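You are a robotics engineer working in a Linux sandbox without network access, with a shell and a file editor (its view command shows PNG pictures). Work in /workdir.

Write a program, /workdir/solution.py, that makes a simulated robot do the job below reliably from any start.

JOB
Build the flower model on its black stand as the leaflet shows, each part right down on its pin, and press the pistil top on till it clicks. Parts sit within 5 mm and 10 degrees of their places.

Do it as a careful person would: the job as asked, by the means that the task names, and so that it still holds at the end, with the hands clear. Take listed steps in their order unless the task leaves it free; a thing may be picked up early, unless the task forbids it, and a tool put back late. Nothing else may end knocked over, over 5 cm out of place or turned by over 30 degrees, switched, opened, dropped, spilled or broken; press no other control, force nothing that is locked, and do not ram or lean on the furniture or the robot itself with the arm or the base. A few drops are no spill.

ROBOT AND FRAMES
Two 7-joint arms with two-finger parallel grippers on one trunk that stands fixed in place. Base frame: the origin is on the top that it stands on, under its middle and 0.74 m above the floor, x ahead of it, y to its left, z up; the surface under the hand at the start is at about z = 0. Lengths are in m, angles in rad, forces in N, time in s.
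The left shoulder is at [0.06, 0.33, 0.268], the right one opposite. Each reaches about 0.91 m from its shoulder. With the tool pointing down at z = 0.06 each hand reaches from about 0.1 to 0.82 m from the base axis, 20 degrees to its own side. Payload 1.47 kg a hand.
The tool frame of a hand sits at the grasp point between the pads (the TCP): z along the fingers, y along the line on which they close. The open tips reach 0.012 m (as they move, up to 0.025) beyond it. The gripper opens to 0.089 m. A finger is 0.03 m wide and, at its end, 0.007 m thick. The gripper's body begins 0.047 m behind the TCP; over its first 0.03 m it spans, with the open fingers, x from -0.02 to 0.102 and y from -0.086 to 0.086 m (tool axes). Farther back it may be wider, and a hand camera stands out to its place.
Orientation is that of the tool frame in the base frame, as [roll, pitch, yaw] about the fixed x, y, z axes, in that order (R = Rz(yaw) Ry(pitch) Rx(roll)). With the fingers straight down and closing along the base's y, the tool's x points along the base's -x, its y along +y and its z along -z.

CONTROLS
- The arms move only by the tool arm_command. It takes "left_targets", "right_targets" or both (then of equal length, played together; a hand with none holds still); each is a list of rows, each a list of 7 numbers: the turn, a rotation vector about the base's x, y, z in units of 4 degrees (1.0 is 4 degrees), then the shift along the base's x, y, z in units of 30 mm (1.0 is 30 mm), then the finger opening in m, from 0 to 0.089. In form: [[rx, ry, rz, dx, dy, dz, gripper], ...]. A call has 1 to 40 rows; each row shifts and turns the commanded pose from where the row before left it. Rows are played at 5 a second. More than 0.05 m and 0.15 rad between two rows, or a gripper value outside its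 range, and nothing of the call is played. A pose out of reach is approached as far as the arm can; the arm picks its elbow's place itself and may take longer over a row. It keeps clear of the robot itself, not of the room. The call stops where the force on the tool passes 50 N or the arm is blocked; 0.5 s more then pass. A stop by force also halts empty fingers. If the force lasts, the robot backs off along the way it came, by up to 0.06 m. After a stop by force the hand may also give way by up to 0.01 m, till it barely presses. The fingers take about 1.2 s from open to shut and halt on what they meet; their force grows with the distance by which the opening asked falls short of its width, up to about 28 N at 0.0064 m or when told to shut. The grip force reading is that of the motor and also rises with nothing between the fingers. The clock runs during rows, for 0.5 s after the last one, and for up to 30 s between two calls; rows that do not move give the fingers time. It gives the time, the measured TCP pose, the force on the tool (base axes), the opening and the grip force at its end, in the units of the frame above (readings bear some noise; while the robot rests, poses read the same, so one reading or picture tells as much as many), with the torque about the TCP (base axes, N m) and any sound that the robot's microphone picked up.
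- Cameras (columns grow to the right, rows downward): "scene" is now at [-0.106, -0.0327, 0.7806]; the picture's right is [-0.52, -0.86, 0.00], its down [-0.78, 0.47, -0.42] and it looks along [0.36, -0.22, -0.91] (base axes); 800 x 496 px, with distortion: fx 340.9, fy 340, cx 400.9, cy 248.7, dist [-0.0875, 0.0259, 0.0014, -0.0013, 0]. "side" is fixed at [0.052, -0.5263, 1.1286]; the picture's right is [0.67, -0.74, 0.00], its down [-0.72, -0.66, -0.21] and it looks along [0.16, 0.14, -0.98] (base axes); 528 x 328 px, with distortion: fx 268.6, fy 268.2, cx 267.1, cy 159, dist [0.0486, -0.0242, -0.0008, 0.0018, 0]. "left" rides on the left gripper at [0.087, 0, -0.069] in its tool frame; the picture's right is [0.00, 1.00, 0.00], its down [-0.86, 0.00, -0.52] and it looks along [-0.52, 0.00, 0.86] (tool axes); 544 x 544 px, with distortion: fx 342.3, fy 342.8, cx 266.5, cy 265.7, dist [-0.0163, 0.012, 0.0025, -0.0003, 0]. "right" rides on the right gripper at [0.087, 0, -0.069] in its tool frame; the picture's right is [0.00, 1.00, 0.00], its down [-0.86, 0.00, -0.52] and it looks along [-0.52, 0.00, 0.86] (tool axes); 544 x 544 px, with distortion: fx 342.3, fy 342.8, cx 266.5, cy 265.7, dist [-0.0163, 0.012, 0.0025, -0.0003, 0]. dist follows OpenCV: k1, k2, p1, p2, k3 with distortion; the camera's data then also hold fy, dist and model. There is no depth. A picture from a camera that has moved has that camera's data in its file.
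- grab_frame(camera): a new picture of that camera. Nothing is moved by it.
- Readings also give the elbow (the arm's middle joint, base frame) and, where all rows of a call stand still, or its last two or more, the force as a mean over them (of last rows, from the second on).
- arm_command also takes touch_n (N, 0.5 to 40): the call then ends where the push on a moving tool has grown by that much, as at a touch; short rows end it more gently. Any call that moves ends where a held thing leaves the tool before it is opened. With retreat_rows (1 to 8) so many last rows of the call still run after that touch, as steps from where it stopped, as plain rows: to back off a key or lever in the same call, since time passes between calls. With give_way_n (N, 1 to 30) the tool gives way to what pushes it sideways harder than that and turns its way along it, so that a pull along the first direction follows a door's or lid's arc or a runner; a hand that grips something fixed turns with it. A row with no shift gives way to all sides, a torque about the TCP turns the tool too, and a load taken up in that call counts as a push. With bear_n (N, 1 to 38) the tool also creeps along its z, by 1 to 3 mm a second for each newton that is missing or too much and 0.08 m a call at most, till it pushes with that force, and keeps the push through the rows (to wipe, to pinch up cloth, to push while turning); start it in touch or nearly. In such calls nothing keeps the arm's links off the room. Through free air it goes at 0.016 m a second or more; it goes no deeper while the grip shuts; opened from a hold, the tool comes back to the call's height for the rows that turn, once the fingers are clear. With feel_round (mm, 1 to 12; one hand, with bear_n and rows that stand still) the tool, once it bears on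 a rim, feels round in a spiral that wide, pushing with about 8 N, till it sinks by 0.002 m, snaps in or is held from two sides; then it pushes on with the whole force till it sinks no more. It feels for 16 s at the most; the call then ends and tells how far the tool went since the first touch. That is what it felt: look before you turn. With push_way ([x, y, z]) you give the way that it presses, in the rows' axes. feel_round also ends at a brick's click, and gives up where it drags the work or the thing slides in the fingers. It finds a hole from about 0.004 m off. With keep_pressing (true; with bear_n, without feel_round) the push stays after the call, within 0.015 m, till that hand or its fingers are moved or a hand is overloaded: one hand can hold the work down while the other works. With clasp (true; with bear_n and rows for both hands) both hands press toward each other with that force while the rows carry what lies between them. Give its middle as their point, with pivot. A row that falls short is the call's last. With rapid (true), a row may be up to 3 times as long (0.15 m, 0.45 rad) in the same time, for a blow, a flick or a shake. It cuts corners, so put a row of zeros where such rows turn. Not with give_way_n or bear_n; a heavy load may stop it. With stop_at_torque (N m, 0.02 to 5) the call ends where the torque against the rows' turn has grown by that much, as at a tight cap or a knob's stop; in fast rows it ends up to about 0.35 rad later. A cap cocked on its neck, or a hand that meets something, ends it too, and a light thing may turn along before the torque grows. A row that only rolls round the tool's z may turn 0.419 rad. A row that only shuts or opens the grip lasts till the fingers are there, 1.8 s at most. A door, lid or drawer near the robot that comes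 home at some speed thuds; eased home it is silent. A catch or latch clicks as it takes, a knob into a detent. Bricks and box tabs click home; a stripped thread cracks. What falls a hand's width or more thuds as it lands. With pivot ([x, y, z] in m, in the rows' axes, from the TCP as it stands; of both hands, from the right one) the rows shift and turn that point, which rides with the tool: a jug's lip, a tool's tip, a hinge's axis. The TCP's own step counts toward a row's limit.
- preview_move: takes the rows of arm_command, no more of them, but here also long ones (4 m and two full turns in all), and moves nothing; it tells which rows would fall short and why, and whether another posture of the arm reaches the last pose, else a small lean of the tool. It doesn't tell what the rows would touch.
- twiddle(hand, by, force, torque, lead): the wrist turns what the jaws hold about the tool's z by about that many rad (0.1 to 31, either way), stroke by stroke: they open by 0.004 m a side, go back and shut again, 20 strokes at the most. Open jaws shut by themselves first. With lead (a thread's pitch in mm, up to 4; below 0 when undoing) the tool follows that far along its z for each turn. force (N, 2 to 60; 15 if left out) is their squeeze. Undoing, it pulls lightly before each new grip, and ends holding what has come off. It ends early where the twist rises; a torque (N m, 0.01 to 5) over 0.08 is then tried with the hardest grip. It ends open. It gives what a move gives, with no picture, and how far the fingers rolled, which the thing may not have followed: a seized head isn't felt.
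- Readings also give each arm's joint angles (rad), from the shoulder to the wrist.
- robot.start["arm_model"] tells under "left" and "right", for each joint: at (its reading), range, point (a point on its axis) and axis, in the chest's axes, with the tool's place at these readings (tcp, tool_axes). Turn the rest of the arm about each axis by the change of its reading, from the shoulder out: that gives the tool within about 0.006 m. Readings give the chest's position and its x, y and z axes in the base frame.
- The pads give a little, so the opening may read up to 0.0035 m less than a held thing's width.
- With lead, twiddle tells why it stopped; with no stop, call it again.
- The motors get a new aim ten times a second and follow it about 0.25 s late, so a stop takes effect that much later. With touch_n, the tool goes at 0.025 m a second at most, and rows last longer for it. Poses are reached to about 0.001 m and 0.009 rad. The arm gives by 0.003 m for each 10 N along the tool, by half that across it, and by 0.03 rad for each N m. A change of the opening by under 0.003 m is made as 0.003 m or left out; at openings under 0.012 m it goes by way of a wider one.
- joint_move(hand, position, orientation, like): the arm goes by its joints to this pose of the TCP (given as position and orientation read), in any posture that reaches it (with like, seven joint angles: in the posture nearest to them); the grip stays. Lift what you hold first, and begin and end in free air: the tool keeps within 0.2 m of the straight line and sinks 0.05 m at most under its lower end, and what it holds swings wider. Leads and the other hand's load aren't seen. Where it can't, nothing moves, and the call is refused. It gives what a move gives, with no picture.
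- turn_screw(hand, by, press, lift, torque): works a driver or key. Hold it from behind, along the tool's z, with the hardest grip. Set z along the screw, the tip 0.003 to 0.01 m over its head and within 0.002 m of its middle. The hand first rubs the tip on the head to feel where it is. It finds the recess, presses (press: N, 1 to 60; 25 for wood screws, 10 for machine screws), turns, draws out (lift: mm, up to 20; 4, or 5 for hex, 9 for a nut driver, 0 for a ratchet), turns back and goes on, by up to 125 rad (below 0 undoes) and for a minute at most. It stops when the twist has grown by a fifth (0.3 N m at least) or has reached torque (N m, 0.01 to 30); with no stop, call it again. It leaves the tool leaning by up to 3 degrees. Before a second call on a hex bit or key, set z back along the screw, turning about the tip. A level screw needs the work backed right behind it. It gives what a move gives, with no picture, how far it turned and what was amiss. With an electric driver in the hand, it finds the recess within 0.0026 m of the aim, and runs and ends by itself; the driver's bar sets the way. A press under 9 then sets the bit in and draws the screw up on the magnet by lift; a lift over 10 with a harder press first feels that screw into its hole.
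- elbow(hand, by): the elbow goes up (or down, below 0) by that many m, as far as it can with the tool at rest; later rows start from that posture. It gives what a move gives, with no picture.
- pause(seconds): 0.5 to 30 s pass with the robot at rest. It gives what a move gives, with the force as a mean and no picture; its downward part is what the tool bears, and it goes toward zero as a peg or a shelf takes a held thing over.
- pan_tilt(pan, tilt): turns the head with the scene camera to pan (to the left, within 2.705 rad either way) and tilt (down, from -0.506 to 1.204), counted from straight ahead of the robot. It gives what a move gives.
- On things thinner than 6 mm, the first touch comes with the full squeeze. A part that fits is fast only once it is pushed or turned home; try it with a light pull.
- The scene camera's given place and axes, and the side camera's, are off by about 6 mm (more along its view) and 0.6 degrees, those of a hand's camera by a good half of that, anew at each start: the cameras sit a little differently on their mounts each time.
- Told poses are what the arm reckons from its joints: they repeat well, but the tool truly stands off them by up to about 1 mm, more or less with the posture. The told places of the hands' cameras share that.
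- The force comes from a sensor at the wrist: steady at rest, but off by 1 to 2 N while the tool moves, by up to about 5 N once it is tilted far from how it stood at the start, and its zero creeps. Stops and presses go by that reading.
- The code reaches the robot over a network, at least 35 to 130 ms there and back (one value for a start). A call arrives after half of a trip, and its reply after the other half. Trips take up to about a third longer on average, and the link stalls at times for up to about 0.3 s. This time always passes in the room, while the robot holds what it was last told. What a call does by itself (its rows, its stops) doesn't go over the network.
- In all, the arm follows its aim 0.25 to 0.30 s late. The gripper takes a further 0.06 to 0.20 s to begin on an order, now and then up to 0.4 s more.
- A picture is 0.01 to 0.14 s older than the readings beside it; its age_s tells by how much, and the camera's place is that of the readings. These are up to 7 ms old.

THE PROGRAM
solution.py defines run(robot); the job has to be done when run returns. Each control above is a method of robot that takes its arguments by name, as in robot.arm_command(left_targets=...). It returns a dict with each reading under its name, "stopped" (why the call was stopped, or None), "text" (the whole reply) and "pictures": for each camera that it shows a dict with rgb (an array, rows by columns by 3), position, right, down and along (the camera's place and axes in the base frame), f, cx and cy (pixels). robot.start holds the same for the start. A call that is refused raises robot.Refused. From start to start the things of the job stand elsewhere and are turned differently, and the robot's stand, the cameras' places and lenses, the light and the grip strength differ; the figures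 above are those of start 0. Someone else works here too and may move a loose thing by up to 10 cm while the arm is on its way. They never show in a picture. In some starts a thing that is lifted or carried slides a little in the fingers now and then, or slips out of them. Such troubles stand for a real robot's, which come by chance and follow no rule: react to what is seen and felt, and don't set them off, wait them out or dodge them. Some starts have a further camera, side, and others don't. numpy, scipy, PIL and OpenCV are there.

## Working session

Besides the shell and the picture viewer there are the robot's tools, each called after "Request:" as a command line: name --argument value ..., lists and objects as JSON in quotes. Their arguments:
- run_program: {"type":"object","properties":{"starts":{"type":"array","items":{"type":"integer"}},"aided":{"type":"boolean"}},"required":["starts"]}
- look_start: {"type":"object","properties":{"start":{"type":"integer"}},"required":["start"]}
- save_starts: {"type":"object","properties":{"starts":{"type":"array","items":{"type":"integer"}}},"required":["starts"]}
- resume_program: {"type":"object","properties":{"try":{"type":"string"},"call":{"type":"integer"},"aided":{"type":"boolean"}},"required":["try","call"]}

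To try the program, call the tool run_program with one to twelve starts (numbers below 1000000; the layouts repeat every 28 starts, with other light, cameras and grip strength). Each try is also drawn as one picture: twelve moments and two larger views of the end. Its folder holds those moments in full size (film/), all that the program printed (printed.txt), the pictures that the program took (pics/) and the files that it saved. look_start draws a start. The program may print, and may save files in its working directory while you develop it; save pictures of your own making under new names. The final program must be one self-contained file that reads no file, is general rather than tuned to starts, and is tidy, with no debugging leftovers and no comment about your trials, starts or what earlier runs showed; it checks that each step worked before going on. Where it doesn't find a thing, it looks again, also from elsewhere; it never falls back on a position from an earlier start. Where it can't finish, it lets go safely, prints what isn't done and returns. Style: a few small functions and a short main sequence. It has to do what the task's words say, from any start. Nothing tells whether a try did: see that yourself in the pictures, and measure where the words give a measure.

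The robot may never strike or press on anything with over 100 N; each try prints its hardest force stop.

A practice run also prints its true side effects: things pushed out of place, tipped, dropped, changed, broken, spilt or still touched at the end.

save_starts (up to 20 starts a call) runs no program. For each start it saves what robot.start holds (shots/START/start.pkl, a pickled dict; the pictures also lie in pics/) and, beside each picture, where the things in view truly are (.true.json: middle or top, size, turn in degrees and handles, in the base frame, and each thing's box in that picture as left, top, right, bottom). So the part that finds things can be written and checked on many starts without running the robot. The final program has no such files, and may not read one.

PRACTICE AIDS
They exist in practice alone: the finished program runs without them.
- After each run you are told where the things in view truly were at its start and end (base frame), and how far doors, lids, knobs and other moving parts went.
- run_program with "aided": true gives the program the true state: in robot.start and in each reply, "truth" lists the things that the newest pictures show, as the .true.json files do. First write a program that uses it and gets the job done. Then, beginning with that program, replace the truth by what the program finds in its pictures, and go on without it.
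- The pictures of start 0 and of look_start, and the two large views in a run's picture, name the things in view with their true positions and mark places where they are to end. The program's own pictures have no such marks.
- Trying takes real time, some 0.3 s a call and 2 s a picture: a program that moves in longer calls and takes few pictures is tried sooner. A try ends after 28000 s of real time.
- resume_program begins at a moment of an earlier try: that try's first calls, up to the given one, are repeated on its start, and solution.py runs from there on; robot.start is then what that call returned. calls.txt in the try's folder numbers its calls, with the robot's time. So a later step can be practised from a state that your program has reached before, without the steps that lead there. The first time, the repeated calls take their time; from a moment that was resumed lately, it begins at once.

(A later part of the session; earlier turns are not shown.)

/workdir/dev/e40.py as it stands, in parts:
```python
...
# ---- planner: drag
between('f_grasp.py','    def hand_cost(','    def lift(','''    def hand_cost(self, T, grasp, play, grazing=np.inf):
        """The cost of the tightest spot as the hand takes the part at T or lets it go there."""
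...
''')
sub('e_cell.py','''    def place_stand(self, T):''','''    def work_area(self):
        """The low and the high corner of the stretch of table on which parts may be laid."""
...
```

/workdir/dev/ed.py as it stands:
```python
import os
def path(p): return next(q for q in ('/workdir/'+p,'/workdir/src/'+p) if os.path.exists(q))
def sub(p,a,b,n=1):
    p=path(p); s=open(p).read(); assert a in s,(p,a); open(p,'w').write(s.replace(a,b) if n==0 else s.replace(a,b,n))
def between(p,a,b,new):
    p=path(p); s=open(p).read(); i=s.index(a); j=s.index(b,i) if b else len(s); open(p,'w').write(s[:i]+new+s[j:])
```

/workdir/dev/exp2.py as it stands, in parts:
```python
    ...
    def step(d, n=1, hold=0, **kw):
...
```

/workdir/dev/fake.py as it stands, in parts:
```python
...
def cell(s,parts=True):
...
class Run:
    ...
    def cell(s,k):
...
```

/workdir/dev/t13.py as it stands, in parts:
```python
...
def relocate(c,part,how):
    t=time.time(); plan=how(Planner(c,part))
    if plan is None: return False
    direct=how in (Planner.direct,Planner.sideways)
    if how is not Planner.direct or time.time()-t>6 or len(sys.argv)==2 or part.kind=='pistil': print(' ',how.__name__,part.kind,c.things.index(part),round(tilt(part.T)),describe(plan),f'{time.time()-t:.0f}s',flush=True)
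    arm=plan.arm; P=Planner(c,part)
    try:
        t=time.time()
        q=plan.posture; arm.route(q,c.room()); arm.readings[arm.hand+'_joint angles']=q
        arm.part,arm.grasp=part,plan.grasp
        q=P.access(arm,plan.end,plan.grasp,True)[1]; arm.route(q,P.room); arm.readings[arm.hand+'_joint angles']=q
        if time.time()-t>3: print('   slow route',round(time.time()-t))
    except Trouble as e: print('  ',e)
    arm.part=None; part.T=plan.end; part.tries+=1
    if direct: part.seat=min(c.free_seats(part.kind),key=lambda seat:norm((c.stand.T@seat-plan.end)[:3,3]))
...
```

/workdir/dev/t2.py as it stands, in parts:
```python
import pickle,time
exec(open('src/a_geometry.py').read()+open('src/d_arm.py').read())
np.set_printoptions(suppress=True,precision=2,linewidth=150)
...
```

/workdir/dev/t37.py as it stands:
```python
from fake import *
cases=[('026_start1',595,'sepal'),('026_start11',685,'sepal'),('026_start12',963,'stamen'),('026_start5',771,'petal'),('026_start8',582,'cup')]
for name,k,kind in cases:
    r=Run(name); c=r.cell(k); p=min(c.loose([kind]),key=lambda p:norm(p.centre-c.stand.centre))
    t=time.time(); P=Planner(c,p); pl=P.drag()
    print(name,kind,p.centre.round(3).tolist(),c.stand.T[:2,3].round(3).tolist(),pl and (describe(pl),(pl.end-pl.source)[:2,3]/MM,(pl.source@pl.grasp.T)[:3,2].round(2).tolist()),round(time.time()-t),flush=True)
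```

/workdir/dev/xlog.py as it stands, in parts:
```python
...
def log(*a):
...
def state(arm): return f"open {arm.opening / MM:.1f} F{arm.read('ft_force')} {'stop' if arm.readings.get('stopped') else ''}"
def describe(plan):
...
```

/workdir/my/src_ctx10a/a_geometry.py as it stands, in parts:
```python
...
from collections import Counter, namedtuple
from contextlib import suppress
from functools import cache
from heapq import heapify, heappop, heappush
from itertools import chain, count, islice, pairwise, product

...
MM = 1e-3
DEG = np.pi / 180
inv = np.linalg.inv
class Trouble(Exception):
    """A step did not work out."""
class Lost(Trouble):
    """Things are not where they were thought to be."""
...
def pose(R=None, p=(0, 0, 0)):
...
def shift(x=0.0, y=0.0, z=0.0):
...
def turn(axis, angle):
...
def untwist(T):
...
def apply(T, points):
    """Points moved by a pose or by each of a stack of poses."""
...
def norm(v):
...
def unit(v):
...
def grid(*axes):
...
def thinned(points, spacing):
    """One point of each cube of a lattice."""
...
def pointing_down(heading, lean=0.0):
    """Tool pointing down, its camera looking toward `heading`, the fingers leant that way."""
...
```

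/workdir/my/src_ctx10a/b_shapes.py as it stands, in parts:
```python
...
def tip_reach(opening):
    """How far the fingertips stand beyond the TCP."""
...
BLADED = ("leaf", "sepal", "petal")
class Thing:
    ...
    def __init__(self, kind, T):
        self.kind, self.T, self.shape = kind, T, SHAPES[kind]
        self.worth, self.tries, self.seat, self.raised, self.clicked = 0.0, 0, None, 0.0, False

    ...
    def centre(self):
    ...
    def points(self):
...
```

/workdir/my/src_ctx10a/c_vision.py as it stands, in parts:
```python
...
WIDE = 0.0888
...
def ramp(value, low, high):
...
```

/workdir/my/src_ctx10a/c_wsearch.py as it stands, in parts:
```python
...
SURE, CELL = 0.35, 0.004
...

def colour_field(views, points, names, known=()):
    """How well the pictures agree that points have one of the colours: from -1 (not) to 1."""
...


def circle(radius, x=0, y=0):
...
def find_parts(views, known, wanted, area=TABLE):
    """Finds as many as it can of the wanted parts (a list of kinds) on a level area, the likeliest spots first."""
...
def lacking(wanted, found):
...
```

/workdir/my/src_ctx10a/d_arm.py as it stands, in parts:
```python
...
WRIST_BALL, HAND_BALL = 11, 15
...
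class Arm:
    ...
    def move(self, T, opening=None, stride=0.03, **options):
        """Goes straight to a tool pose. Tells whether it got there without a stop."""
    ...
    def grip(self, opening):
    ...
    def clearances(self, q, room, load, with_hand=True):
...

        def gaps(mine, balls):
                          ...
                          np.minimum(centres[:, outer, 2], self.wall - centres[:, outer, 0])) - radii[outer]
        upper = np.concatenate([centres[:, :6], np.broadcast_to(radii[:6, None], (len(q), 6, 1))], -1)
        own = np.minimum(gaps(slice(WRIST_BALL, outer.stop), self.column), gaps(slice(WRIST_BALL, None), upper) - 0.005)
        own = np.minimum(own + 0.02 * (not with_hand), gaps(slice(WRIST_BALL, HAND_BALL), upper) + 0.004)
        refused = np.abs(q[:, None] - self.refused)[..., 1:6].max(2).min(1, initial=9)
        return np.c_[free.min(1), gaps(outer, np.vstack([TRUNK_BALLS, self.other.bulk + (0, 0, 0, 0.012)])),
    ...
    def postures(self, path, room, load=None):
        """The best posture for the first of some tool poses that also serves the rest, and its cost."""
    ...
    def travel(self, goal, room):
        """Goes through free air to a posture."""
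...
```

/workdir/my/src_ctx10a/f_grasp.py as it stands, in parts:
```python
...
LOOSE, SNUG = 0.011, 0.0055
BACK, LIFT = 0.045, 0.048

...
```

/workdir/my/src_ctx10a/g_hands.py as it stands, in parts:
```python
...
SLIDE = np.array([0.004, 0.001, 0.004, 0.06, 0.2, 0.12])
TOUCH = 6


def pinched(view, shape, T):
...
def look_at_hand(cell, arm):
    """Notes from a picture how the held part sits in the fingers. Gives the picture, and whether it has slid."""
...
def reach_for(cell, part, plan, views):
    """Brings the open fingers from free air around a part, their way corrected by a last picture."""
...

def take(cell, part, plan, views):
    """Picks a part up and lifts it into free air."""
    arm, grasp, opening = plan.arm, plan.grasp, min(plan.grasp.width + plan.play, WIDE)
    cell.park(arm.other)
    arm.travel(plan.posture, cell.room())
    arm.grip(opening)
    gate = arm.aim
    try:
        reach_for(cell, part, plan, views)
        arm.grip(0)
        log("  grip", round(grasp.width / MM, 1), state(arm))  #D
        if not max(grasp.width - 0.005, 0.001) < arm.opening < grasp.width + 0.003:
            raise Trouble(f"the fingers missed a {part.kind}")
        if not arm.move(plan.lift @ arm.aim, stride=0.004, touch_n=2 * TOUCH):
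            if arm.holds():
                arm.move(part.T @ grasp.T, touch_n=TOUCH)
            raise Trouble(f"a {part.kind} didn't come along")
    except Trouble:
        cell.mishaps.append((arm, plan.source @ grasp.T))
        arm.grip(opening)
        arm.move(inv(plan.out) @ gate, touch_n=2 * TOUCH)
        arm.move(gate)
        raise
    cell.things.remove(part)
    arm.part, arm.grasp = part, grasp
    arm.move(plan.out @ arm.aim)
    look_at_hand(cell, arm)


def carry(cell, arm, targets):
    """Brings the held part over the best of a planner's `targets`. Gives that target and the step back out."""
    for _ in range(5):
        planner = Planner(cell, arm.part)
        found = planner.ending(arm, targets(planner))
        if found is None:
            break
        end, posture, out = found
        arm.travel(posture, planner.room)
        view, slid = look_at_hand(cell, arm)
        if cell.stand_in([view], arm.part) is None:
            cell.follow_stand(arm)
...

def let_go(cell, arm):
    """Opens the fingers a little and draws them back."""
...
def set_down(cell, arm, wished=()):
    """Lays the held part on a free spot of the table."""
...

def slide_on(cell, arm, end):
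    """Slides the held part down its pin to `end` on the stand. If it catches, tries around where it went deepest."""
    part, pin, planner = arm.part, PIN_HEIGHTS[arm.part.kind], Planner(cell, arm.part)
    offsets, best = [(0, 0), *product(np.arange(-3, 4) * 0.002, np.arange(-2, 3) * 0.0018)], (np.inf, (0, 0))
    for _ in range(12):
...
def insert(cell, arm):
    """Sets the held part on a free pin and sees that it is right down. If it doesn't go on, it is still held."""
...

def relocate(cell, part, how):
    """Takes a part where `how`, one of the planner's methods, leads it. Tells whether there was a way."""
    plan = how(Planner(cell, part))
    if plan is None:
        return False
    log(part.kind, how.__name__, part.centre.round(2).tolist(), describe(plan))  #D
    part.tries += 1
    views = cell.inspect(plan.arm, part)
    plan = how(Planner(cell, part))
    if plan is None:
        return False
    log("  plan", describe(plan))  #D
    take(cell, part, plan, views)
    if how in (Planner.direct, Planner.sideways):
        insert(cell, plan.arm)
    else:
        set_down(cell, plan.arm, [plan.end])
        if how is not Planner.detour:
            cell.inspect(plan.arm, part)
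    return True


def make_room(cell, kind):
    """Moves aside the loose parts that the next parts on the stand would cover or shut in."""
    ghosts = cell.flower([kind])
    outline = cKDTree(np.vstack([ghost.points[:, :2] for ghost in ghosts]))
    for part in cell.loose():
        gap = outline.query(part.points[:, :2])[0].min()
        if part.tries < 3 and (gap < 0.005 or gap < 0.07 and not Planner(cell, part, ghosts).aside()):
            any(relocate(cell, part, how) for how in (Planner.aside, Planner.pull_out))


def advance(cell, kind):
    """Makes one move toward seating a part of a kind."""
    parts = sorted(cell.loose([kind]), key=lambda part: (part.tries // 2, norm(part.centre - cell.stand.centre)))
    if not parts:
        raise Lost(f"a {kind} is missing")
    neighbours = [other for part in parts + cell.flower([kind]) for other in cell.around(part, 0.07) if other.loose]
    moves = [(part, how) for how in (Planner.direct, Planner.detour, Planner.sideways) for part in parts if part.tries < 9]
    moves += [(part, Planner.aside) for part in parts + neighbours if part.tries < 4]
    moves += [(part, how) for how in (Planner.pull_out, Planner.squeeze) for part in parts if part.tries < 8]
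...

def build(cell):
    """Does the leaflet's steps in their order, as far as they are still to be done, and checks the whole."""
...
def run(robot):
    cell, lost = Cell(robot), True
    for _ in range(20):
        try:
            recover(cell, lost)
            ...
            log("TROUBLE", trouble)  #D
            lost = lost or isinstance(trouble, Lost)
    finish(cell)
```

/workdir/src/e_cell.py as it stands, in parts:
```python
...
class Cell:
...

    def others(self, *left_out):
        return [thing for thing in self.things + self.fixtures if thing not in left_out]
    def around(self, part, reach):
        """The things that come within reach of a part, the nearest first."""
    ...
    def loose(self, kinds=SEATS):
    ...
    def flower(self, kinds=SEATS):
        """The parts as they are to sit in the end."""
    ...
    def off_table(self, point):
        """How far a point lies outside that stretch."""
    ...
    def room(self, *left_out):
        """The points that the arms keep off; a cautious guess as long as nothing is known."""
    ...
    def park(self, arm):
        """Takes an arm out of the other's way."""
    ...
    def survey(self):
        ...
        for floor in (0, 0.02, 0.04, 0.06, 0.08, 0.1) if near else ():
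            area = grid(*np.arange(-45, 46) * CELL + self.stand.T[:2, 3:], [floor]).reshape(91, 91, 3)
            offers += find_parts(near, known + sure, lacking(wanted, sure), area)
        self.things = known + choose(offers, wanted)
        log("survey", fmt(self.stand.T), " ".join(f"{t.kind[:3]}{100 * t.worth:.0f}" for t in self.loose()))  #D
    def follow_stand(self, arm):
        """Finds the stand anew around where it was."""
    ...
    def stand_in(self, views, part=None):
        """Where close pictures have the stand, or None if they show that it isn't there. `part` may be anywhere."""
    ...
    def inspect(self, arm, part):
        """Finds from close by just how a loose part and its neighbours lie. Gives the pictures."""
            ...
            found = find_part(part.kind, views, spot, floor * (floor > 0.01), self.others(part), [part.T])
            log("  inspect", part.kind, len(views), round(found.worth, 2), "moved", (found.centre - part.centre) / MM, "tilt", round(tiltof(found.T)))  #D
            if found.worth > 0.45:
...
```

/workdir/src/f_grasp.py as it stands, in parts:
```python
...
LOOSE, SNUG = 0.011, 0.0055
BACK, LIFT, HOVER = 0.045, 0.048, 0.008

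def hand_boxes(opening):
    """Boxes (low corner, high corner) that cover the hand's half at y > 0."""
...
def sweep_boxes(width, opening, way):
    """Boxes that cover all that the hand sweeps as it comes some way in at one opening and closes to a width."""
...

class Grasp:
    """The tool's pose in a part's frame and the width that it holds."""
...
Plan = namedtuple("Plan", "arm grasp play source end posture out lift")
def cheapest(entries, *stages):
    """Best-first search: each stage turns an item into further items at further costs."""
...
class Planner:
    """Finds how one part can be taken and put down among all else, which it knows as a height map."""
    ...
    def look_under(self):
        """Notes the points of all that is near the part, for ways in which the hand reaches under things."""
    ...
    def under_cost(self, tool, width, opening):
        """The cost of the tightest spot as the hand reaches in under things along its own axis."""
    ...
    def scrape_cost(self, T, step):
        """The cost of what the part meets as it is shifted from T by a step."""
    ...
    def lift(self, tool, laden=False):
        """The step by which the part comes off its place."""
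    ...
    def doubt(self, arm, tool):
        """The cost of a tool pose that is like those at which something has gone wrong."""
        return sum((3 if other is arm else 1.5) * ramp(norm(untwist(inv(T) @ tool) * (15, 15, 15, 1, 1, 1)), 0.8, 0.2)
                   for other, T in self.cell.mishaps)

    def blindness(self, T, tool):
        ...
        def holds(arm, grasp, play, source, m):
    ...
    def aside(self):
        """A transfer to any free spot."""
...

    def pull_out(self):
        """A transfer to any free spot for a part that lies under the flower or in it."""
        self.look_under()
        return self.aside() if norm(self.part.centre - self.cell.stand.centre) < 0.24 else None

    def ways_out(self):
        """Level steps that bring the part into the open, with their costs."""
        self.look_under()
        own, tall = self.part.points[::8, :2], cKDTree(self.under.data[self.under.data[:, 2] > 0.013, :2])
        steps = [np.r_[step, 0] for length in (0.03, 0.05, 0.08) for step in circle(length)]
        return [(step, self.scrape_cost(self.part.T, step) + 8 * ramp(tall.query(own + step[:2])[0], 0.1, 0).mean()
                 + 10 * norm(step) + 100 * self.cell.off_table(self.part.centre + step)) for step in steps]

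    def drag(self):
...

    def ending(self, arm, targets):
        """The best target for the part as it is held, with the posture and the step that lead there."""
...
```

```bash
cd /workdir/dev; cat > e41.py <<'EOF'
from ed import *
sub('f_grasp.py','''        return sum((3 if other is arm else 1.5) * ramp(norm(untwist(inv(T) @ tool) * (15, 15, 15, 1, 1, 1)), 0.8, 0.2)
                   for other, T in self.cell.mishaps)
''','''        cost = sum((3 if other is arm else 1.5) * ramp(norm(untwist(inv(T) @ tool) * (15, 15, 15, 1, 1, 1)), 0.8, 0.2)
                   for other, T in self.cell.mishaps)
        return cost if cost < 5.5 else np.inf
''')
sub('f_grasp.py','''    def pull_out(self):
        """A transfer to any free spot for a part that lies under the flower or in it."""
        self.look_under()
        return self.aside() if norm(self.part.centre - self.cell.stand.centre) < 0.24 else None

    def ways_out(self):
        """Level steps that bring the part into the open, with their costs."""
        self.look_under()
''','''    def clear(self):
        """A way to get the part off its spot: taken from above, else drawn out from under the flower, else dragged."""
        plan = self.aside()
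        self.look_under()
        return plan or norm(self.part.centre - self.cell.stand.centre) < 0.24 and self.aside() or self.drag()

    def ways_out(self):
        """Level steps that bring the part into the open, with their costs."""
''')
sub('f_grasp.py','''        return [(step, self.scrape_cost(self.part.T, step) + 8 * ramp(tall.query(own + step[:2])[0], 0.1, 0).mean()
                 + 10 * norm(step) + 100 * self.cell.off_table(self.part.centre + step)) for step in steps]
''','''        scrapes = [self.scrape_cost(self.part.T, step) for step in steps]
        return [(step, scrape + 8 * ramp(tall.query(own + step[:2])[0], 0.1, 0).mean() + 10 * norm(step)
                 + 100 * self.cell.off_table(self.part.centre + step)) for step, scrape in zip(steps, scrapes) if scrape < 6]
''')
sub('b_shapes.py','self.worth, self.tries, self.seat, self.raised, self.clicked = 0.0, 0, None, 0.0, False','self.worth, self.tries, self.seat, self.raised, self.clicked = 0.0, Counter(), None, 0.0, False')
sub('d_arm.py','''        own = np.minimum(own + 0.02 * (not with_hand), gaps(slice(WRIST_BALL, HAND_BALL), upper) + 0.004)
''','''        own = np.minimum(own + 0.02 * (not with_hand), gaps(slice(WRIST_BALL, HAND_BALL - 2), arm[:, :6]) + 0.004)
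''') if 0 else None
sub('d_arm.py','''        upper = np.concatenate([centres[:, :6], np.broadcast_to(radii[:6, None], (len(q), 6, 1))], -1)
''','''        upper, fore = np.split(np.dstack([centres, np.tile(radii, (len(q), 1))]), [6, WRIST_BALL], axis=1)[:2]
''')
sub('d_arm.py','''        refused = np.abs(q[:, None] - self.refused)''','''        own = np.minimum(own, gaps(slice(HAND_BALL, None), fore) + 0.02)
        refused = np.abs(q[:, None] - self.refused)''')
sub('a_geometry.py','from contextlib import suppress','from contextlib import contextmanager, suppress')
sub('e_cell.py','''    def others(self, *left_out):''','''    @contextmanager
    def venture(self, arm, tool):
        """Remembers a tool pose if the work at it goes wrong."""
        try:
            yield
        except Trouble:
            self.mishaps.append((arm, tool))
            raise

    def others(self, *left_out):''')
sub('e_cell.py','''            area = grid(*np.arange(-45, 46) * CELL + self.stand.T[:2, 3:], [floor]).reshape(91, 91, 3)
            offers += find_parts(near, known + sure, lacking(wanted, sure), area)
''','''            offers += find_parts(near, known + sure, lacking(wanted, sure), patch(self.stand.centre, floor))
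''')
sub('c_wsearch.py','''def colour_field(''','''def patch(middle, height):
    """A level square of cells around a point."""
    return grid(*np.arange(-45, 46) * CELL + middle[:2, None], [height]).reshape(91, 91, 3)


def colour_field(''')
sub('e_cell.py','''            log("  inspect", part.kind, len(views)''','''            if found.worth < 0.45:
                farther = find_parts(views, self.others(part), [part.kind], patch(spot, 0))
                found = next((thing for thing in farther if thing.worth > 0.45), found)
            log("  inspect", part.kind, len(views)''')
# hands
between('g_hands.py','def take(','def let_go(','''def take(cell, part, plan, views):
    """Picks a part up and lifts it into free air."""
    arm, grasp, opening = plan.arm, plan.grasp, min(plan.grasp.width + plan.play, WIDE)
    arm.grip(opening)
    gate = arm.aim
    try:
        reach_for(cell, part, plan, views)
        arm.grip(0)
        log("  grip", round(grasp.width / MM, 1), state(arm))  #D
        if not max(grasp.width - 0.005, 0.001) < arm.opening < grasp.width + 0.003:
            raise Trouble(f"the fingers missed a {part.kind}")
        if not arm.move(plan.lift @ arm.aim, stride=0.004, touch_n=2 * TOUCH):
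            if arm.holds():
                arm.move(part.T @ grasp.T, touch_n=TOUCH)
            raise Trouble(f"a {part.kind} didn't come along")
    except Trouble:
        arm.grip(opening)
        arm.move(inv(plan.out) @ gate, touch_n=2 * TOUCH)
        arm.move(gate)
        raise
    cell.things.remove(part)
    arm.part, arm.grasp = part, grasp
    arm.move(plan.out @ arm.aim)
    look_at_hand(cell, arm)


def drag(cell, part, plan):
    """Sets the shut fingertips on a part and drags it along."""
    arm, tool = plan.arm, plan.source @ plan.grasp.T
    cell.mishaps.append((arm, tool))
    arm.grip(0)
    if arm.move(shift(z=HOVER) @ tool, stride=0.005, touch_n=TOUCH):
        arm.move(shift(z=-0.006) @ tool, stride=0.0007, touch_n=3)
        log("  touch", round((arm.tool - tool)[2, 3] / MM, 1), state(arm))  #D
        arm.move(shift(z=-0.001) @ arm.aim)
        log("  bear", round((arm.tool - tool)[2, 3] / MM, 1), state(arm))  #D
        arm.move(plan.end @ inv(plan.source) @ arm.aim, stride=0.004, touch_n=2 * TOUCH)
        log("  dragged", (arm.tool - tool)[:3, 3] / MM, state(arm))  #D
        arm.move(shift(z=HOVER) @ arm.aim)
        part.T = plan.end
    arm.move(plan.out @ arm.aim)


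def carry(cell, arm, targets):
    """Brings the held part over the best of a planner's `targets`. Gives that target and the step back out."""
    for _ in range(5):
        planner = Planner(cell, arm.part)
        found = planner.ending(arm, targets(planner))
        if found is None:
            break
        end, posture, out = found
        with cell.venture(arm, end @ arm.grasp.T):
            arm.travel(posture, planner.room)
        view, slid = look_at_hand(cell, arm)
        if cell.stand_in([view], arm.part) is None:
            cell.follow_stand(arm)
        elif not slid:
            return end, out
    raise Trouble(f"the {arm.part.kind} can't get there as it is held")


''')
sub('g_hands.py','''        slide_on(cell, arm, end)
    except Trouble:
        cell.mishaps.append((arm, cell.stand.T @ end @ arm.grasp.T))
''','''        with cell.venture(arm, cell.stand.T @ end @ arm.grasp.T):
            slide_on(cell, arm, end)
    except Trouble:
''')
between('g_hands.py','def relocate(','def build(','''def relocate(cell, part, how):
    """Takes a part where `how`, one of the planner's methods, leads it. Tells whether there was a way."""
    plan = how(Planner(cell, part))
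    if plan is None:
        return False
    log(part.kind, how.__name__, part.centre.round(2).tolist(), describe(plan))  #D
    part.tries[how] += 1
    views = cell.inspect(plan.arm, part)
    plan = how(Planner(cell, part))
    if plan is None:
        return False
    log("  plan", describe(plan))  #D
    cell.park(plan.arm.other)
    with cell.venture(plan.arm, plan.source @ plan.grasp.T):
        plan.arm.travel(plan.posture, cell.room())
        if plan.grasp.width:
            take(cell, part, plan, views)
        else:
            drag(cell, part, plan)
    if how in (Planner.direct, Planner.sideways):
        insert(cell, plan.arm)
    elif plan.grasp.width:
        set_down(cell, plan.arm, [plan.end])
    if how is Planner.clear:
        cell.inspect(plan.arm, part)
    return True


def make_room(cell, kind):
    """Moves aside the loose parts that the next parts on the stand would cover or shut in."""
    ghosts = cell.flower([kind])
    outline = cKDTree(np.vstack([ghost.points[:, :2] for ghost in ghosts]))
    for part in cell.loose():
        while part.tries[Planner.clear] < 3:
            gap = outline.query(part.points[:, :2])[0].min()
            in_the_way = gap < 0.005 or gap < 0.07 and not Planner(cell, part, ghosts).aside()
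            if not (in_the_way and relocate(cell, part, Planner.clear)):
                break


def advance(cell, kind):
    """Makes one move toward seating a part of a kind: the simplest of those that have been tried least.

    Toppled blades go first, while they have the choice of pins."""
    parts = sorted(cell.loose([kind]), key=lambda part: norm(part.centre - cell.stand.centre))
    if not parts:
        raise Lost(f"a {kind} is missing")
    ways = Planner.direct, Planner.detour, Planner.sideways
    toppled = [part for part in parts if kind in BLADED and part.T[2, 2] < 0.5]
    neighbours = [other for part in parts + cell.flower([kind]) for other in cell.around(part, 0.07) if other.loose]
    moves = [*product(toppled, ways), *((part, how) for how in ways for part in parts),
             *product(parts + neighbours, [Planner.clear])]
    turns = {(part, how): part.tries[how] // (2 if how is Planner.direct else 1) for part, how in moves}
    if not any(relocate(cell, *move) for move in sorted(turns, key=turns.get) if turns[move] < 3):
        cell.mishaps.clear()
        raise Lost(f"no way to take a {kind}")


''')
sub('g_hands.py','''    for _ in range(20):
        try:''','''    for _ in range(40):
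        try:''')
sub('g_hands.py','''            lost = lost or isinstance(trouble, Lost)
''','''            lost = lost or isinstance(trouble, Lost)
        if cell.arms[0].readings["clock"] > PATIENCE:
            break
''')
sub('g_hands.py','TOUCH = 6\n','TOUCH = 6\nPATIENCE = 6000  # seconds after which nothing more is tried anew\n')
EOF
PYTHONPATH=. python e41.py; sed -i 's/pl=P.drag()/P.look_under(); pl=P.drag()/' t37.py; sed -i 's/part.tries+=1/part.tries[how]+=1/; s/q=P.access(arm,plan.end,plan.grasp,True)\[1\]; arm.route/q=P.access(arm,plan.end,plan.grasp,True)[1] if plan.grasp.width else q; arm.route/' t13.py; OMP_NUM_THREADS=1 python t37.py
```

```text
026_start1 sepal [0.117, -0.024, 0.014] [0.317, -0.122] ('l w0+0 tip[7, -3, 0] lean 0/0 to [0.14, -0.08]', array([ -0., -80.]), [-0.0, -0.0, -1.0]) 10
026_start11 sepal [0.212, -0.239, 0.014] [0.337, -0.226] ('l w0+0 tip[32, 14, 21] lean 15/15 to [0.12, -0.18]', array([-69.3,  40. ]), [-0.26, -0.0, -0.97]) 5
026_start12 stamen [0.272, 0.12, 0.02] [0.316, 0.05] None 39
026_start5 petal [0.187, 0.345, 0.01] [0.302, -0.089] ('l w0+0 tip[26, -4, 33] lean 15/15 to [0.16, 0.36]', array([21.2, 21.2]), [-0.24, -0.09, -0.97]) 5
026_start8 cup [0.051, -0.41, 0.008] [0.22, -0.106] ('r w0+0 tip[2, -9, 19] lean 45/45 to [0.05, -0.49]', array([ -0., -80.]), [-0.12, 0.7, -0.71]) 4
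```

Request:
run_program --starts '[5,8,1,9]'

```text
start 5: the program ran to its end; ended at 406 s after 194 calls; force stops 0; side effects: none; picture: runs/027_start5/film.png
truly, at the start (base frame, m): flower model stand middle [0.302, -0.089, 0.058], turned -88.0 degrees; model leaf middle [0.427, 0.394, 0.013], turned 91.0 degrees; model leaf middle [0.268, -0.429, 0.029], turned -4.0 degrees; narrow sepal middle [0.492, -0.325, 0.01], turned -177.0 degrees; model petal middle [0.187, 0.346, 0.01], turned -3.0 degrees; stamen middle [0.321, -0.24, 0.042], turned -94.0 degrees; narrow sepal middle [0.453, -0.128, 0.01], turned 91.0 degrees; model petal middle [0.261, 0.221, 0.036], turned 1.0 degrees; stamen middle [0.318, -0.279, 0.042], turned -94.0 degrees; model petal middle [0.166, 0.087, 0.005], turned 173.0 degrees; stamen middle [0.316, -0.318, 0.042], turned -94.0 degrees; narrow sepal middle [0.189, -0.248, 0.01], turned 54.0 degrees; model petal middle [0.501, 0.256, 0.005], turned -107.0 degrees; stamen middle [0.313, -0.357, 0.042], turned -94.0 degrees; narrow sepal middle [0.508, -0.401, 0.01], turned 153.0 degrees; model petal middle [0.377, 0.14, 0.036], turned 1.0 degrees
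truly, at the end (base frame, m): flower model stand middle [0.302, -0.089, 0.058], turned -88.0 degrees; model leaf middle [0.427, 0.395, 0.012], turned 92.0 degrees; model leaf middle [0.268, -0.429, 0.029], turned -4.0 degrees; narrow sepal middle [0.492, -0.325, 0.01], turned -177.0 degrees; model petal middle [0.187, 0.345, 0.01], turned 3.0 degrees; stamen middle [0.321, -0.24, 0.042], turned -94.0 degrees; narrow sepal middle [0.453, -0.128, 0.01], turned 91.0 degrees; model petal middle [0.261, 0.221, 0.036], turned 1.0 degrees; stamen middle [0.318, -0.279, 0.042], turned -94.0 degrees; narrow sepal middle [0.079, -0.439, 0.01], turned 135.0 degrees; model petal middle [0.166, 0.087, 0.005], turned 173.0 degrees; stamen middle [0.316, -0.318, 0.042], turned -94.0 degrees; narrow sepal middle [0.182, -0.245, 0.01], turned 28.0 degrees; model petal middle [0.501, 0.256, 0.005], turned -107.0 degrees; stamen middle [0.313, -0.357, 0.042], turned -94.0 degrees; narrow sepal middle [0.508, -0.401, 0.01], turned 153.0 degrees

start 8: the program ran to its end; ended at 343 s after 141 calls; force stops 0; side effects: none; picture: runs/027_start8/film.png
truly, at the start (base frame, m): flower model stand middle [0.22, -0.106, 0.058], turned 175.0 degrees; model leaf middle [0.521, 0.24, 0.009], turned -131.0 degrees; model leaf middle [0.162, -0.546, 0.014], turned 60.0 degrees; narrow sepal middle [0.358, -0.297, 0.027], turned 0.0 degrees; model petal middle [0.223, 0.289, 0.011], turned 59.0 degrees; stamen middle [0.273, -0.291, 0.042], turned -90.0 degrees; narrow sepal middle [0.04, -0.206, 0.01], turned 174.0 degrees; model petal middle [0.207, 0.163, 0.036], turned 3.0 degrees; stamen middle [0.273, -0.33, 0.042], turned -90.0 degrees; narrow sepal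 middle [0.533, -0.482, 0.01], turned 68.0 degrees; model petal middle [0.212, 0.08, 0.036], turned 3.0 degrees; stamen middle [0.273, -0.369, 0.042], turned -90.0 degrees; narrow sepal middle [0.507, -0.38, 0.01], turned 55.0 degrees; model petal middle [0.322, 0.169, 0.036], turned 3.0 degrees; stamen middle [0.273, -0.408, 0.042], turned -90.0 degrees; narrow sepal middle [0.37, -0.526, 0.014], turned 107.0 degrees
truly, at the end (base frame, m): flower model stand middle [0.22, -0.106, 0.058], turned 175.0 degrees; model leaf middle [0.521, 0.24, 0.009], turned -131.0 degrees; model leaf middle [0.12, -0.535, 0.018], turned 81.0 degrees; narrow sepal middle [0.358, -0.297, 0.027], turned 0.0 degrees; model petal middle [0.223, 0.289, 0.011], turned 59.0 degrees; stamen middle [0.273, -0.291, 0.042], turned -90.0 degrees; narrow sepal middle [0.039, -0.203, 0.01], turned 174.0 degrees; model petal middle [0.207, 0.163, 0.036], turned 3.0 degrees; stamen middle [0.273, -0.33, 0.042], turned -90.0 degrees; narrow sepal middle [0.533, -0.482, 0.01], turned 68.0 degrees; model petal middle [0.212, 0.08, 0.036], turned 3.0 degrees; stamen middle [0.273, -0.369, 0.042], turned -90.0 degrees; narrow sepal middle [0.507, -0.38, 0.01], turned 55.0 degrees; model petal middle [0.322, 0.169, 0.036], turned 3.0 degrees; stamen middle [0.273, -0.408, 0.042], turned -90.0 degrees; narrow sepal middle [0.37, -0.526, 0.014], turned 107.0 degrees

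start 1: the program ran to its end; ended at 344 s after 161 calls; force stops 0; side effects: none; picture: runs/027_start1/film.png
truly, at the start (base frame, m): flower model stand middle [0.318, -0.122, 0.058], turned -91.0 degrees; model leaf middle [0.425, 0.344, 0.009], turned 118.0 degrees; model leaf middle [0.147, -0.601, 0.009], turned 1.0 degrees; narrow sepal middle [0.114, -0.188, 0.01], turned -142.0 degrees; model petal middle [0.25, 0.248, 0.011], turned 128.0 degrees; stamen middle [0.323, -0.341, 0.042], turned -90.0 degrees; narrow sepal middle [0.253, -0.619, 0.01], turned -152.0 degrees; model petal middle [0.278, 0.125, 0.036], turned 0.0 degrees; stamen middle [0.323, -0.38, 0.042], turned -90.0 degrees; narrow sepal middle [0.441, -0.324, 0.011], turned 180.0 degrees; model petal middle [0.278, 0.042, 0.036], turned 0.0 degrees; stamen middle [0.323, -0.419, 0.042], turned -90.0 degrees; narrow sepal middle [0.146, -0.461, 0.01], turned 173.0 degrees; model petal middle [0.393, 0.125, 0.036], turned 0.0 degrees; stamen middle [0.323, -0.458, 0.042], turned -90.0 degrees; narrow sepal middle [0.499, -0.471, 0.01], turned 109.0 degrees
truly, at the end (base frame, m): flower model stand middle [0.318, -0.122, 0.058], turned -91.0 degrees; model leaf middle [0.425, 0.344, 0.009], turned 118.0 degrees; model leaf middle [0.145, -0.597, 0.012], turned -1.0 degrees; narrow sepal middle [0.111, -0.183, 0.01], turned -106.0 degrees; model petal middle [0.25, 0.248, 0.011], turned 128.0 degrees; stamen middle [0.323, -0.341, 0.042], turned -90.0 degrees; narrow sepal middle [0.253, -0.619, 0.01], turned -152.0 degrees; model petal middle [0.278, 0.125, 0.036], turned 0.0 degrees; stamen middle [0.323, -0.38, 0.042], turned -90.0 degrees; narrow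 sepal middle [0.441, -0.324, 0.011], turned 180.0 degrees; model petal middle [0.278, 0.042, 0.036], turned 0.0 degrees; stamen middle [0.323, -0.419, 0.042], turned -90.0 degrees; narrow sepal middle [0.146, -0.461, 0.01], turned 173.0 degrees; model petal middle [0.393, 0.125, 0.036], turned 0.0 degrees; stamen middle [0.323, -0.458, 0.042], turned -90.0 degrees; narrow sepal middle [0.499, -0.471, 0.01], turned 109.0 degrees

start 9: the program ran to its end; ended at 426 s after 191 calls; force stops 0; side effects: none; picture: runs/027_start9/film.png
truly, at the start (base frame, m): flower model stand middle [0.347, -0.191, 0.058], turned 5.0 degrees; model leaf middle [0.45, 0.264, 0.009], turned -110.0 degrees; model leaf middle [0.24, -0.531, 0.014], turned 6.0 degrees; narrow sepal middle [0.172, -0.148, 0.01], turned -31.0 degrees; model petal middle [0.21, 0.251, 0.01], turned -21.0 degrees; stamen middle [0.323, -0.341, 0.042], turned -90.0 degrees; narrow sepal middle [0.511, -0.37, 0.01], turned -73.0 degrees; model petal middle [0.251, 0.115, 0.036], turned 5.0 degrees; stamen middle [0.323, -0.38, 0.042], turned -90.0 degrees; narrow sepal middle [0.414, -0.583, 0.012], turned 135.0 degrees; model petal middle [0.233, -0.013, 0.011], turned -118.0 degrees; stamen middle [0.323, -0.419, 0.042], turned -90.0 degrees; narrow sepal middle [0.094, -0.212, 0.01], turned 154.0 degrees; model petal middle [0.366, 0.126, 0.036], turned 5.0 degrees; stamen middle [0.323, -0.458, 0.042], turned -90.0 degrees; narrow sepal middle [0.314, -0.605, 0.01], turned 6.0 degrees
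truly, at the end (base frame, m): flower model stand middle [0.347, -0.191, 0.058], turned 5.0 degrees; model leaf middle [0.45, 0.264, 0.009], turned -110.0 degrees; model leaf middle [0.239, -0.526, 0.014], turned 6.0 degrees; narrow sepal middle [0.164, -0.143, 0.01], turned -26.0 degrees; model petal middle [0.211, 0.251, 0.01], turned -21.0 degrees; stamen middle [0.323, -0.341, 0.042], turned -90.0 degrees; narrow sepal middle [0.511, -0.37, 0.01], turned -73.0 degrees; model petal middle [0.251, 0.115, 0.036], turned 5.0 degrees; stamen middle [0.323, -0.38, 0.042], turned -90.0 degrees; narrow sepal middle [0.414, -0.583, 0.012], turned 135.0 degrees; model petal middle [0.233, -0.013, 0.011], turned -118.0 degrees; stamen middle [0.323, -0.419, 0.042], turned -90.0 degrees; narrow sepal middle [0.094, -0.212, 0.01], turned 154.0 degrees; model petal middle [0.366, 0.126, 0.036], turned 5.0 degrees; stamen middle [0.323, -0.458, 0.042], turned -90.0 degrees; narrow sepal middle [0.314, -0.605, 0.01], turned 6.0 degrees
```

```bash
cd /workdir; for s in 5 8 1 9; do grep -v "REFUSED\|DEVIATION\|survey\| clear " runs/027_start$s/log.txt | cut -c1-130 | awk '/plan|touch|bear|dragged|TROUBLE|Error|line/{print} /inspect/{l=$0} /EXP/{print l}' | cut -d' ' -f3-; done; tail -40 my/mem.txt | awk 'NR%8==0'
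```

```text
  plan r w0+0 tip[14, -11, 34] lean 30/30 to [0.11, -0.49]
  touch 0.3 open 0.0 F[0.2 0.2 0.4] stop
  bear 0.2 open 0.0 F[0.2 0.1 2.7] 
  dragged [ -0.6 -50.5  -1.1] open 0.0 F[-0.3 -0.1 -0.3] 
  inspect sepal 2 0.56 moved [-1.6 38.8 -1.7] tilt 78
  plan r w0+0 tip[-12, 6, 25] lean 30/30 to [0.17, -0.39]
  touch 4.0 open 0.0 F[-0.6  0.2  0.5] stop
  bear 3.6 open 0.0 F[-1.   0.2  2.3] 
  dragged [ 3.7 -7.4  5.6] open 0.0 F[-0.5  2.3  3.9] stop
  inspect pistil 2 0.45 moved [-11.4  46.1   2.9] tilt 100
  plan l w0+0 tip[27, -9, 33] lean 15/15 to [0.16, 0.36]
  touch -3.5 open 0.0 F[0.  0.1 1.3] stop
  bear -3.6 open 0.0 F[-0.3 -0.2  3.4] 
  dragged [24.9 15.2 -4.8] open 0.0 F[ 0.2 -0.1 -0.4] 
  inspect petal 2 0.64 moved [-25.9 -16.4   0.1] tilt 27
  plan r w0+0 tip[17, 7, 30] lean 15/15 to [0.11, -0.22]
  touch -0.1 open 0.0 F[-0.1  0.3  0.5] stop
  bear -0.5 open 0.0 F[-0.5  0.9  2.9] 
  dragged [-56.9  55.9  -1.1] open 0.0 F[ 0.1  0.  -0.2] 
  inspect sepal 2 0.64 moved [ 49.4 -52.8  -2. ] tilt 78
  plan l w0+0 tip[33, -5, 34] lean 0/0 to [0.46, 0.35]
  touch 0.8 open 0.0 F[ 0.8 -0.4  0.6] stop
  bear 0.6 open 0.0 F[ 0.  -0.3  2.5] 
  dragged [29.9  0.9  0. ] open 0.0 F[ 0.4 -0.2 -0.2] 
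  inspect leaf 2 0.7 moved [-29.7   1.1  -0.5] tilt 22
  plan l w0+0 tip[-2, 13, 14] lean 0/0 to [0.43, 0.03]
  touch 0.3 open 0.0 F[0.5 0.  0.6] stop
  bear 0.3 open 0.0 F[0.6 0.1 2.1] 
  dragged [-30.4   0.2   0.2] open 0.0 F[1.8 0.2 2.6] 
  inspect cup 2 0.89 moved [11.  -3.1  0.1] tilt 0
  plan r w0+0 tip[1, -9, 19] lean 45/45 to [0.05, -0.49]
  touch -0.4 open 0.0 F[ 1.4 -0.2  0.3] stop
  bear -0.6 open 0.0 F[1.1 0.1 3.6] 
  dragged [ -0.7 -80.3  -2.4] open 0.0 F[ 1.   0.  -0.6] 
  inspect cup 2 0.74 moved [-1.1 77.8 -0. ] tilt 0
  plan r w0+0 tip[15, -2, 30] lean 30/30 to [0.07, -0.18]
  touch 1.7 open 0.0 F[0.  0.3 1.7] stop
  bear 1.5 open 0.0 F[-0.1  0.   3.7] 
  dragged [-1.6 30.4  0.6] open 0.0 F[-0.1  0.1  0.5] 
  inspect sepal 2 0.67 moved [ -1.1 -27.8  -0.6] tilt 16
  plan l w0+0 tip[37, 2, 35] lean 0/0 to [0.23, 0.25]
  touch 1.2 open 0.0 F[0.2 0.2 1.7] stop
  bear 0.9 open 0.0 F[ 0.7 -0.4  3. ] 
  dragged [29.5 -0.1 -0.2] open 0.0 F[0.1 0.2 0. ] 
  inspect petal 2 0.49 moved [-30.8  -0.6  -1.2] tilt 37
  plan r w0+0 tip[37, -22, 36] lean 0/0 to [0.09, -0.55]
  touch 2.4 open 0.0 F[-0.3 -0.2  0.5] stop
  bear 2.3 open 0.0 F[-0.6  0.6  3.7] 
  dragged [-70.2  39.2   1.5] open 0.0 F[ 0.  -0.2 -0.1] 
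  inspect leaf 2 0.51 moved [ 27.4 -29.4   4.1] tilt 162
  plan r w0+0 tip[6, 5, 18] lean 15/15 to [0.2, -0.32]
  touch 0.6 open 0.0 F[-0.4 -0.5  1.4] stop
  bear 0.3 open 0.0 F[-0.2 -0.6  3.7] 
  dragged [39.8 69.1 -0.1] open 0.0 F[-0.3 -2.3  3.5] 
  inspect cup 2 0.8 moved [-3.4 -2.2 -0.3] tilt 0
  plan r w0+0 tip[37, -9, 36] lean 15/15 to [0.12, -0.15]
  touch 0.7 open 0.0 F[-0.1 -0.7  0.1] stop
  bear 0.6 open 0.0 F[-0.5 -0.8  3.2] 
  dragged [-22.6  21.2  -0.1] open 0.0 F[-0.2 -0.6 -0.3] 
  inspect sepal 2 0.52 moved [ 19.3 -15.4  -1.4] tilt 75
  plan l w0+0 tip[37, 2, 35] lean 0/0 to [0.21, 0.17]
  touch 0.4 open 0.0 F[-0.6  0.   1.2] stop
  bear 0.1 open 0.0 F[-0.6  0.   3.1] 
  dragged [-70.2 -39.8  -0.9] open 0.0 F[-0.3  0.4  0. ] 
  inspect petal 2 0.64 moved [69.1 39.7 -0.2] tilt 38
  plan r w0+0 tip[37, -22, 36] lean 0/0 to [0.07, -0.55]
  touch 0.6 open 0.0 F[-0.5 -1.3  0.2] stop
  bear 0.5 open 0.0 F[-1.  -1.9  2.6] 
  dragged [-6.5  9.5  4.6] open 0.0 F[ 0.1 -1.3  1.7] stop
  inspect leaf 2 0.62 moved [ 38.4 -65.    3.2] tilt 63
  plan r w0+0 tip[2, -5, 24] lean 0/0 to [0.44, -0.25]
  touch -0.2 open 0.0 F[ 0.  -0.6  0.1] stop
  bear -0.2 open 0.0 F[-0.6 -0.8  2.8] 
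  dragged [78.1 21.2  0.1] open 0.0 F[-0.6 -1.1  2.7] 
  inspect core 2 0.48 moved [-2.   1.2  0.7] tilt 0
  plan r w0+0 tip[25, 10, 33] lean 15/15 to [0.08, -0.2]
  touch 0.2 open 0.0 F[ 0.1 -0.5  1.1] stop
  bear 0.1 open 0.0 F[-0.1 -0.3  4. ] 
  dragged [-43.   24.7  -1. ] open 0.0 F[ 0.2 -0.7  0.3] 
  inspect sepal 2 0.76 moved [ 42.9 -25.5   0.4] tilt 16
  plan r w0+0 tip[-13, 1, -7] lean 15/15 to [0.17, -0.33]
  touch 0.9 open 0.0 F[ 0.2 -0.6  1. ] stop
  bear 0.8 open 0.0 F[-0.4 -0.4  4.1] 
  dragged [-0.8 80.2 -0.1] open 0.0 F[ 0.1 -0.6  0.3] 
  inspect core 2 0.73 moved [  1.1 -66.8   0.1] tilt 90
  plan r w0+0 tip[-4, 1, 39] lean 0/0 to [0.13, -0.47]
  touch 2.6 open 0.0 F[-0.1 -0.2  0.5] stop
  bear 1.6 open 0.0 F[-0.2  0.   1.4] 
  dragged [-69.5 -39.9   1.5] open 0.0 F[-0.5 -0.1  0.5] 
  inspect pistil 2 0.67 moved [70.2 38.9 -1.1] tilt 97
  plan l w0+0 tip[37, 2, 35] lean 0/0 to [0.19, 0.27]
  touch 0.9 open 0.0 F[-0.2  0.7  1. ] stop
  bear 0.6 open 0.0 F[-0.5  0.5  2.7] 
  dragged [30.5 -0.1  0.2] open 0.0 F[-0.3  0.5 -0.1] 
  inspect petal 2 0.46 moved [-29.5   0.5  -0.3] tilt 26
  plan l w0+0 tip[29, 0, 30] lean 0/0 to [0.12, -0.11]
  touch 2.7 open 0.0 F[-0.2  0.4  0.6] stop
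  bear 2.6 open 0.0 F[-0.6  0.   2. ] 
  dragged [-20.7  21.4   2.9] open 0.0 F[ 1.  -0.2  3.1] 
  inspect sepal 2 0.62 moved [ 12.  -15.9  -2.3] tilt 15
  plan r w0+0 tip[52, -17, 42] lean 15/15 to [0.15, -0.55]
  touch -3.8 open 0.0 F[0.1 0.7 0.3] stop
  bear -4.5 open 0.0 F[0.2 0.5 0. ] 
  dragged [-48.3   0.3  -4.8] open 0.0 F[0.1 0.8 0.1] 
  inspect leaf 2 0.62 moved [48.3  5.6 -0.1] tilt 39
```

```bash
cd /workdir/dev; cat > e43.py <<'EOF'
from ed import *
between('f_grasp.py','    def clear(self):','    def ending(','''    def clear(self):
        """A way to get the part off its spot: taken from above, else drawn out from under the flower, else shoved."""
        plan = self.aside()
        self.look_under()
        return plan or norm(self.part.centre - self.cell.stand.centre) < 0.24 and self.aside() or self.shove()

    def ways_out(self):
        """The best level steps that bring the part into the open, with their costs; none if it is on a pin."""
        if self.under.query((self.part.T @ shift(z=0.008))[:3, 3])[0] < 0.004:
            return []
        own, tall = self.part.points[::8, :2], cKDTree(self.under.data[self.under.data[:, 2] > 0.013, :2])

        def cost(step):
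            crowding = ramp(tall.query(own + step[:2])[0], 0.1, 0).mean()
            return self.scrape_cost(self.part.T, step) + 8 * crowding + 100 * self.cell.off_table(self.part.centre + step)

        ways = [min(((cost(step), step) for step in (0.025 * way, 0.045 * way)), key=lambda each: each[0])
                for way in np.c_[circle(1), np.zeros(24)]]
        return sorted(ways, key=lambda each: each[0])[:12]

    def shove(self):
        """A plan to set the shut fingertips beside the part and to push it into the open."""
        part, points, steps = self.part, thinned(self.part.points, 0.003), self.ways_out()
        floor, whole = max(0, points[:, 2].min()), sweep_boxes(0, 0, BACK) + [[-0.004], [0.004]]
        turns = [pointing_down(heading * DEG, lean * DEG) @ turn("z", roll * DEG) for lean in (0, 20, 40, 60)
                 for heading in range(0, 360, 30) for roll in range(0, 360, 90 if lean else 360)]

        def aims(R):
            tool = R @ pose(p=(*(np.sign(R[2, :2].round(3)) * (0.015, 0.007)), -tip_reach(0)))
            return [(cost - steps[0][0] + 0.5 * abs(R[:3, 0] @ unit(step)), (tool, step)) for cost, step in steps]

        def places(tool, step):
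            return [(50 * abs(aside) + 40 * up, (pose(p=(*(part.centre + np.cross((0, 0, aside), unit(step)))[:2], floor + up)) @ tool, step))
                    for aside in np.arange(-3, 4) * 0.009 for up in (0.003, 0.013, 0.021)]

        def meets(tool, step):
            own, way = apply(inv(tool), points), unit(step) @ tool[:3, :3]
            met = meeting(hand_boxes(0)[:1] + [[0.002], [-0.002]], own, way)
            if np.isfinite(met).sum() < 4:
                return []
            lever = np.abs(np.cross(points[met < met.min() + 0.01] - part.centre, unit(step))[:, 2]).min()
            start, end = (pose(p=unit(step) * at) @ tool for at in (meeting(whole, own, way).min(), met.min() + norm(step)))
            return [(40 * lever, (start, end, step))]

        def passes(start, end, step):
            costs = (self.under_cost(start + share * (end - start), 0, 0) for share in (0, 1, 0.5, 0.25, 0.75))
            costs = list(takewhile(np.isfinite, costs))
            return [(max(costs), (start, end, step))] if len(costs) == 5 else []

        def goes(start, end, step):
            out = pose(p=-2.5 * BACK * start[:3, 2])
            found = [(arm, *arm.postures([out @ start, start, end, out @ end], self.room)) for arm in self.cell.arms]
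            return [(0.6 * cost - 1 + self.doubt(arm, start),
                     Plan(arm, Grasp(inv(part.T) @ start, 0), 0, part.T, pose(p=step) @ part.T, posture, out, end @ inv(start)))
                    for arm, posture, cost in found]

        return cheapest([(3 * (1 + R[2, 2]), (R,)) for R in turns], aims, places, meets, passes, goes)

''')
sub('f_grasp.py','''class Grasp:''','''def meeting(boxes, points, way):
    """How far the shut hand's boxes go along a way till they meet each point; infinite for those that they miss."""
    boxes = np.stack([np.c_[boxes[:, 0, 0], -boxes[:, 1, 1], boxes[:, 0, 2]], boxes[:, 1]])
    ends = (points[:, None, None] - boxes) / (way + 1e-9)
    enter, leave = ends.min(1).max(2), ends.max(1).min(2)
    return np.where(enter < leave, enter, np.inf).min(1)


class Grasp:''')
sub('f_grasp.py','BACK, LIFT, HOVER = 0.045, 0.048, 0.008','BACK, LIFT = 0.045, 0.048')
sub('a_geometry.py','pairwise, product','pairwise, product, takewhile')
between('g_hands.py','def drag(','def carry(','''def shove(cell, part, plan):
    """Sets the shut fingertips beside a part and pushes it along."""
    arm, tool = plan.arm, plan.source @ plan.grasp.T
    cell.mishaps.append((arm, tool))
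    arm.grip(0)
    if arm.move(tool @ shift(z=-BACK), touch_n=TOUCH) and arm.move(tool, stride=0.003, touch_n=4):
        arm.move(plan.lift @ tool, stride=0.004, touch_n=4)
        log("  shoved", (arm.tool - tool)[:3, 3] / MM, plan.lift[:2, 3] / MM, state(arm))  #D
        arm.move(pose(p=-0.003 * unit(plan.lift[:3, 3])) @ arm.aim)
        part.T = plan.end
    arm.move(plan.out @ arm.aim, stride=0.01)


''')
sub('g_hands.py','drag(cell, part, plan)\n','shove(cell, part, plan)\n')
EOF
PYTHONPATH=. python e43.py; sed -i 's/P.drag()/P.shove()/' t37.py; sed -i 's/self.drag()/self.shove()/' exp15.py; OMP_NUM_THREADS=1 python t37.py; tail -40 ../my/mem.txt | head -3
```

```text
026_start1 sepal [0.117, -0.024, 0.014] [0.317, -0.122] ('l w0+0 tip[77, -3, 38] lean 20/20 to [0.16, 0.04]', array([22.5, 39. ]), [-0.3, 0.17, -0.94]) 4
026_start11 sepal [0.212, -0.239, 0.014] [0.337, -0.226] ('r w0+0 tip[29, 2, 4] lean 20/20 to [0.14, -0.21]', array([-43.5,  11.6]), [0.17, -0.3, -0.94]) 9
026_start12 stamen [0.272, 0.12, 0.02] [0.316, 0.05] ('l w0+0 tip[4, 1, 75] lean 20/20 to [0.31, 0.08]', array([ 17.7, -17.7]), [0.17, -0.3, -0.94]) 36
026_start5 petal [0.187, 0.345, 0.01] [0.302, -0.089] ('l w0+0 tip[33, -50, 11] lean 20/20 to [0.14, 0.37]', array([ 0., 25.]), [-0.34, 0.0, -0.94]) 4
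026_start8 cup [0.051, -0.41, 0.008] [0.22, -0.106] ('r w0+0 tip[-36, -11, 7] lean 40/40 to [0.09, -0.43]', array([ 39. , -22.5]), [-0.32, 0.56, -0.77]) 17
bash: line 305: setsid: command not found
```

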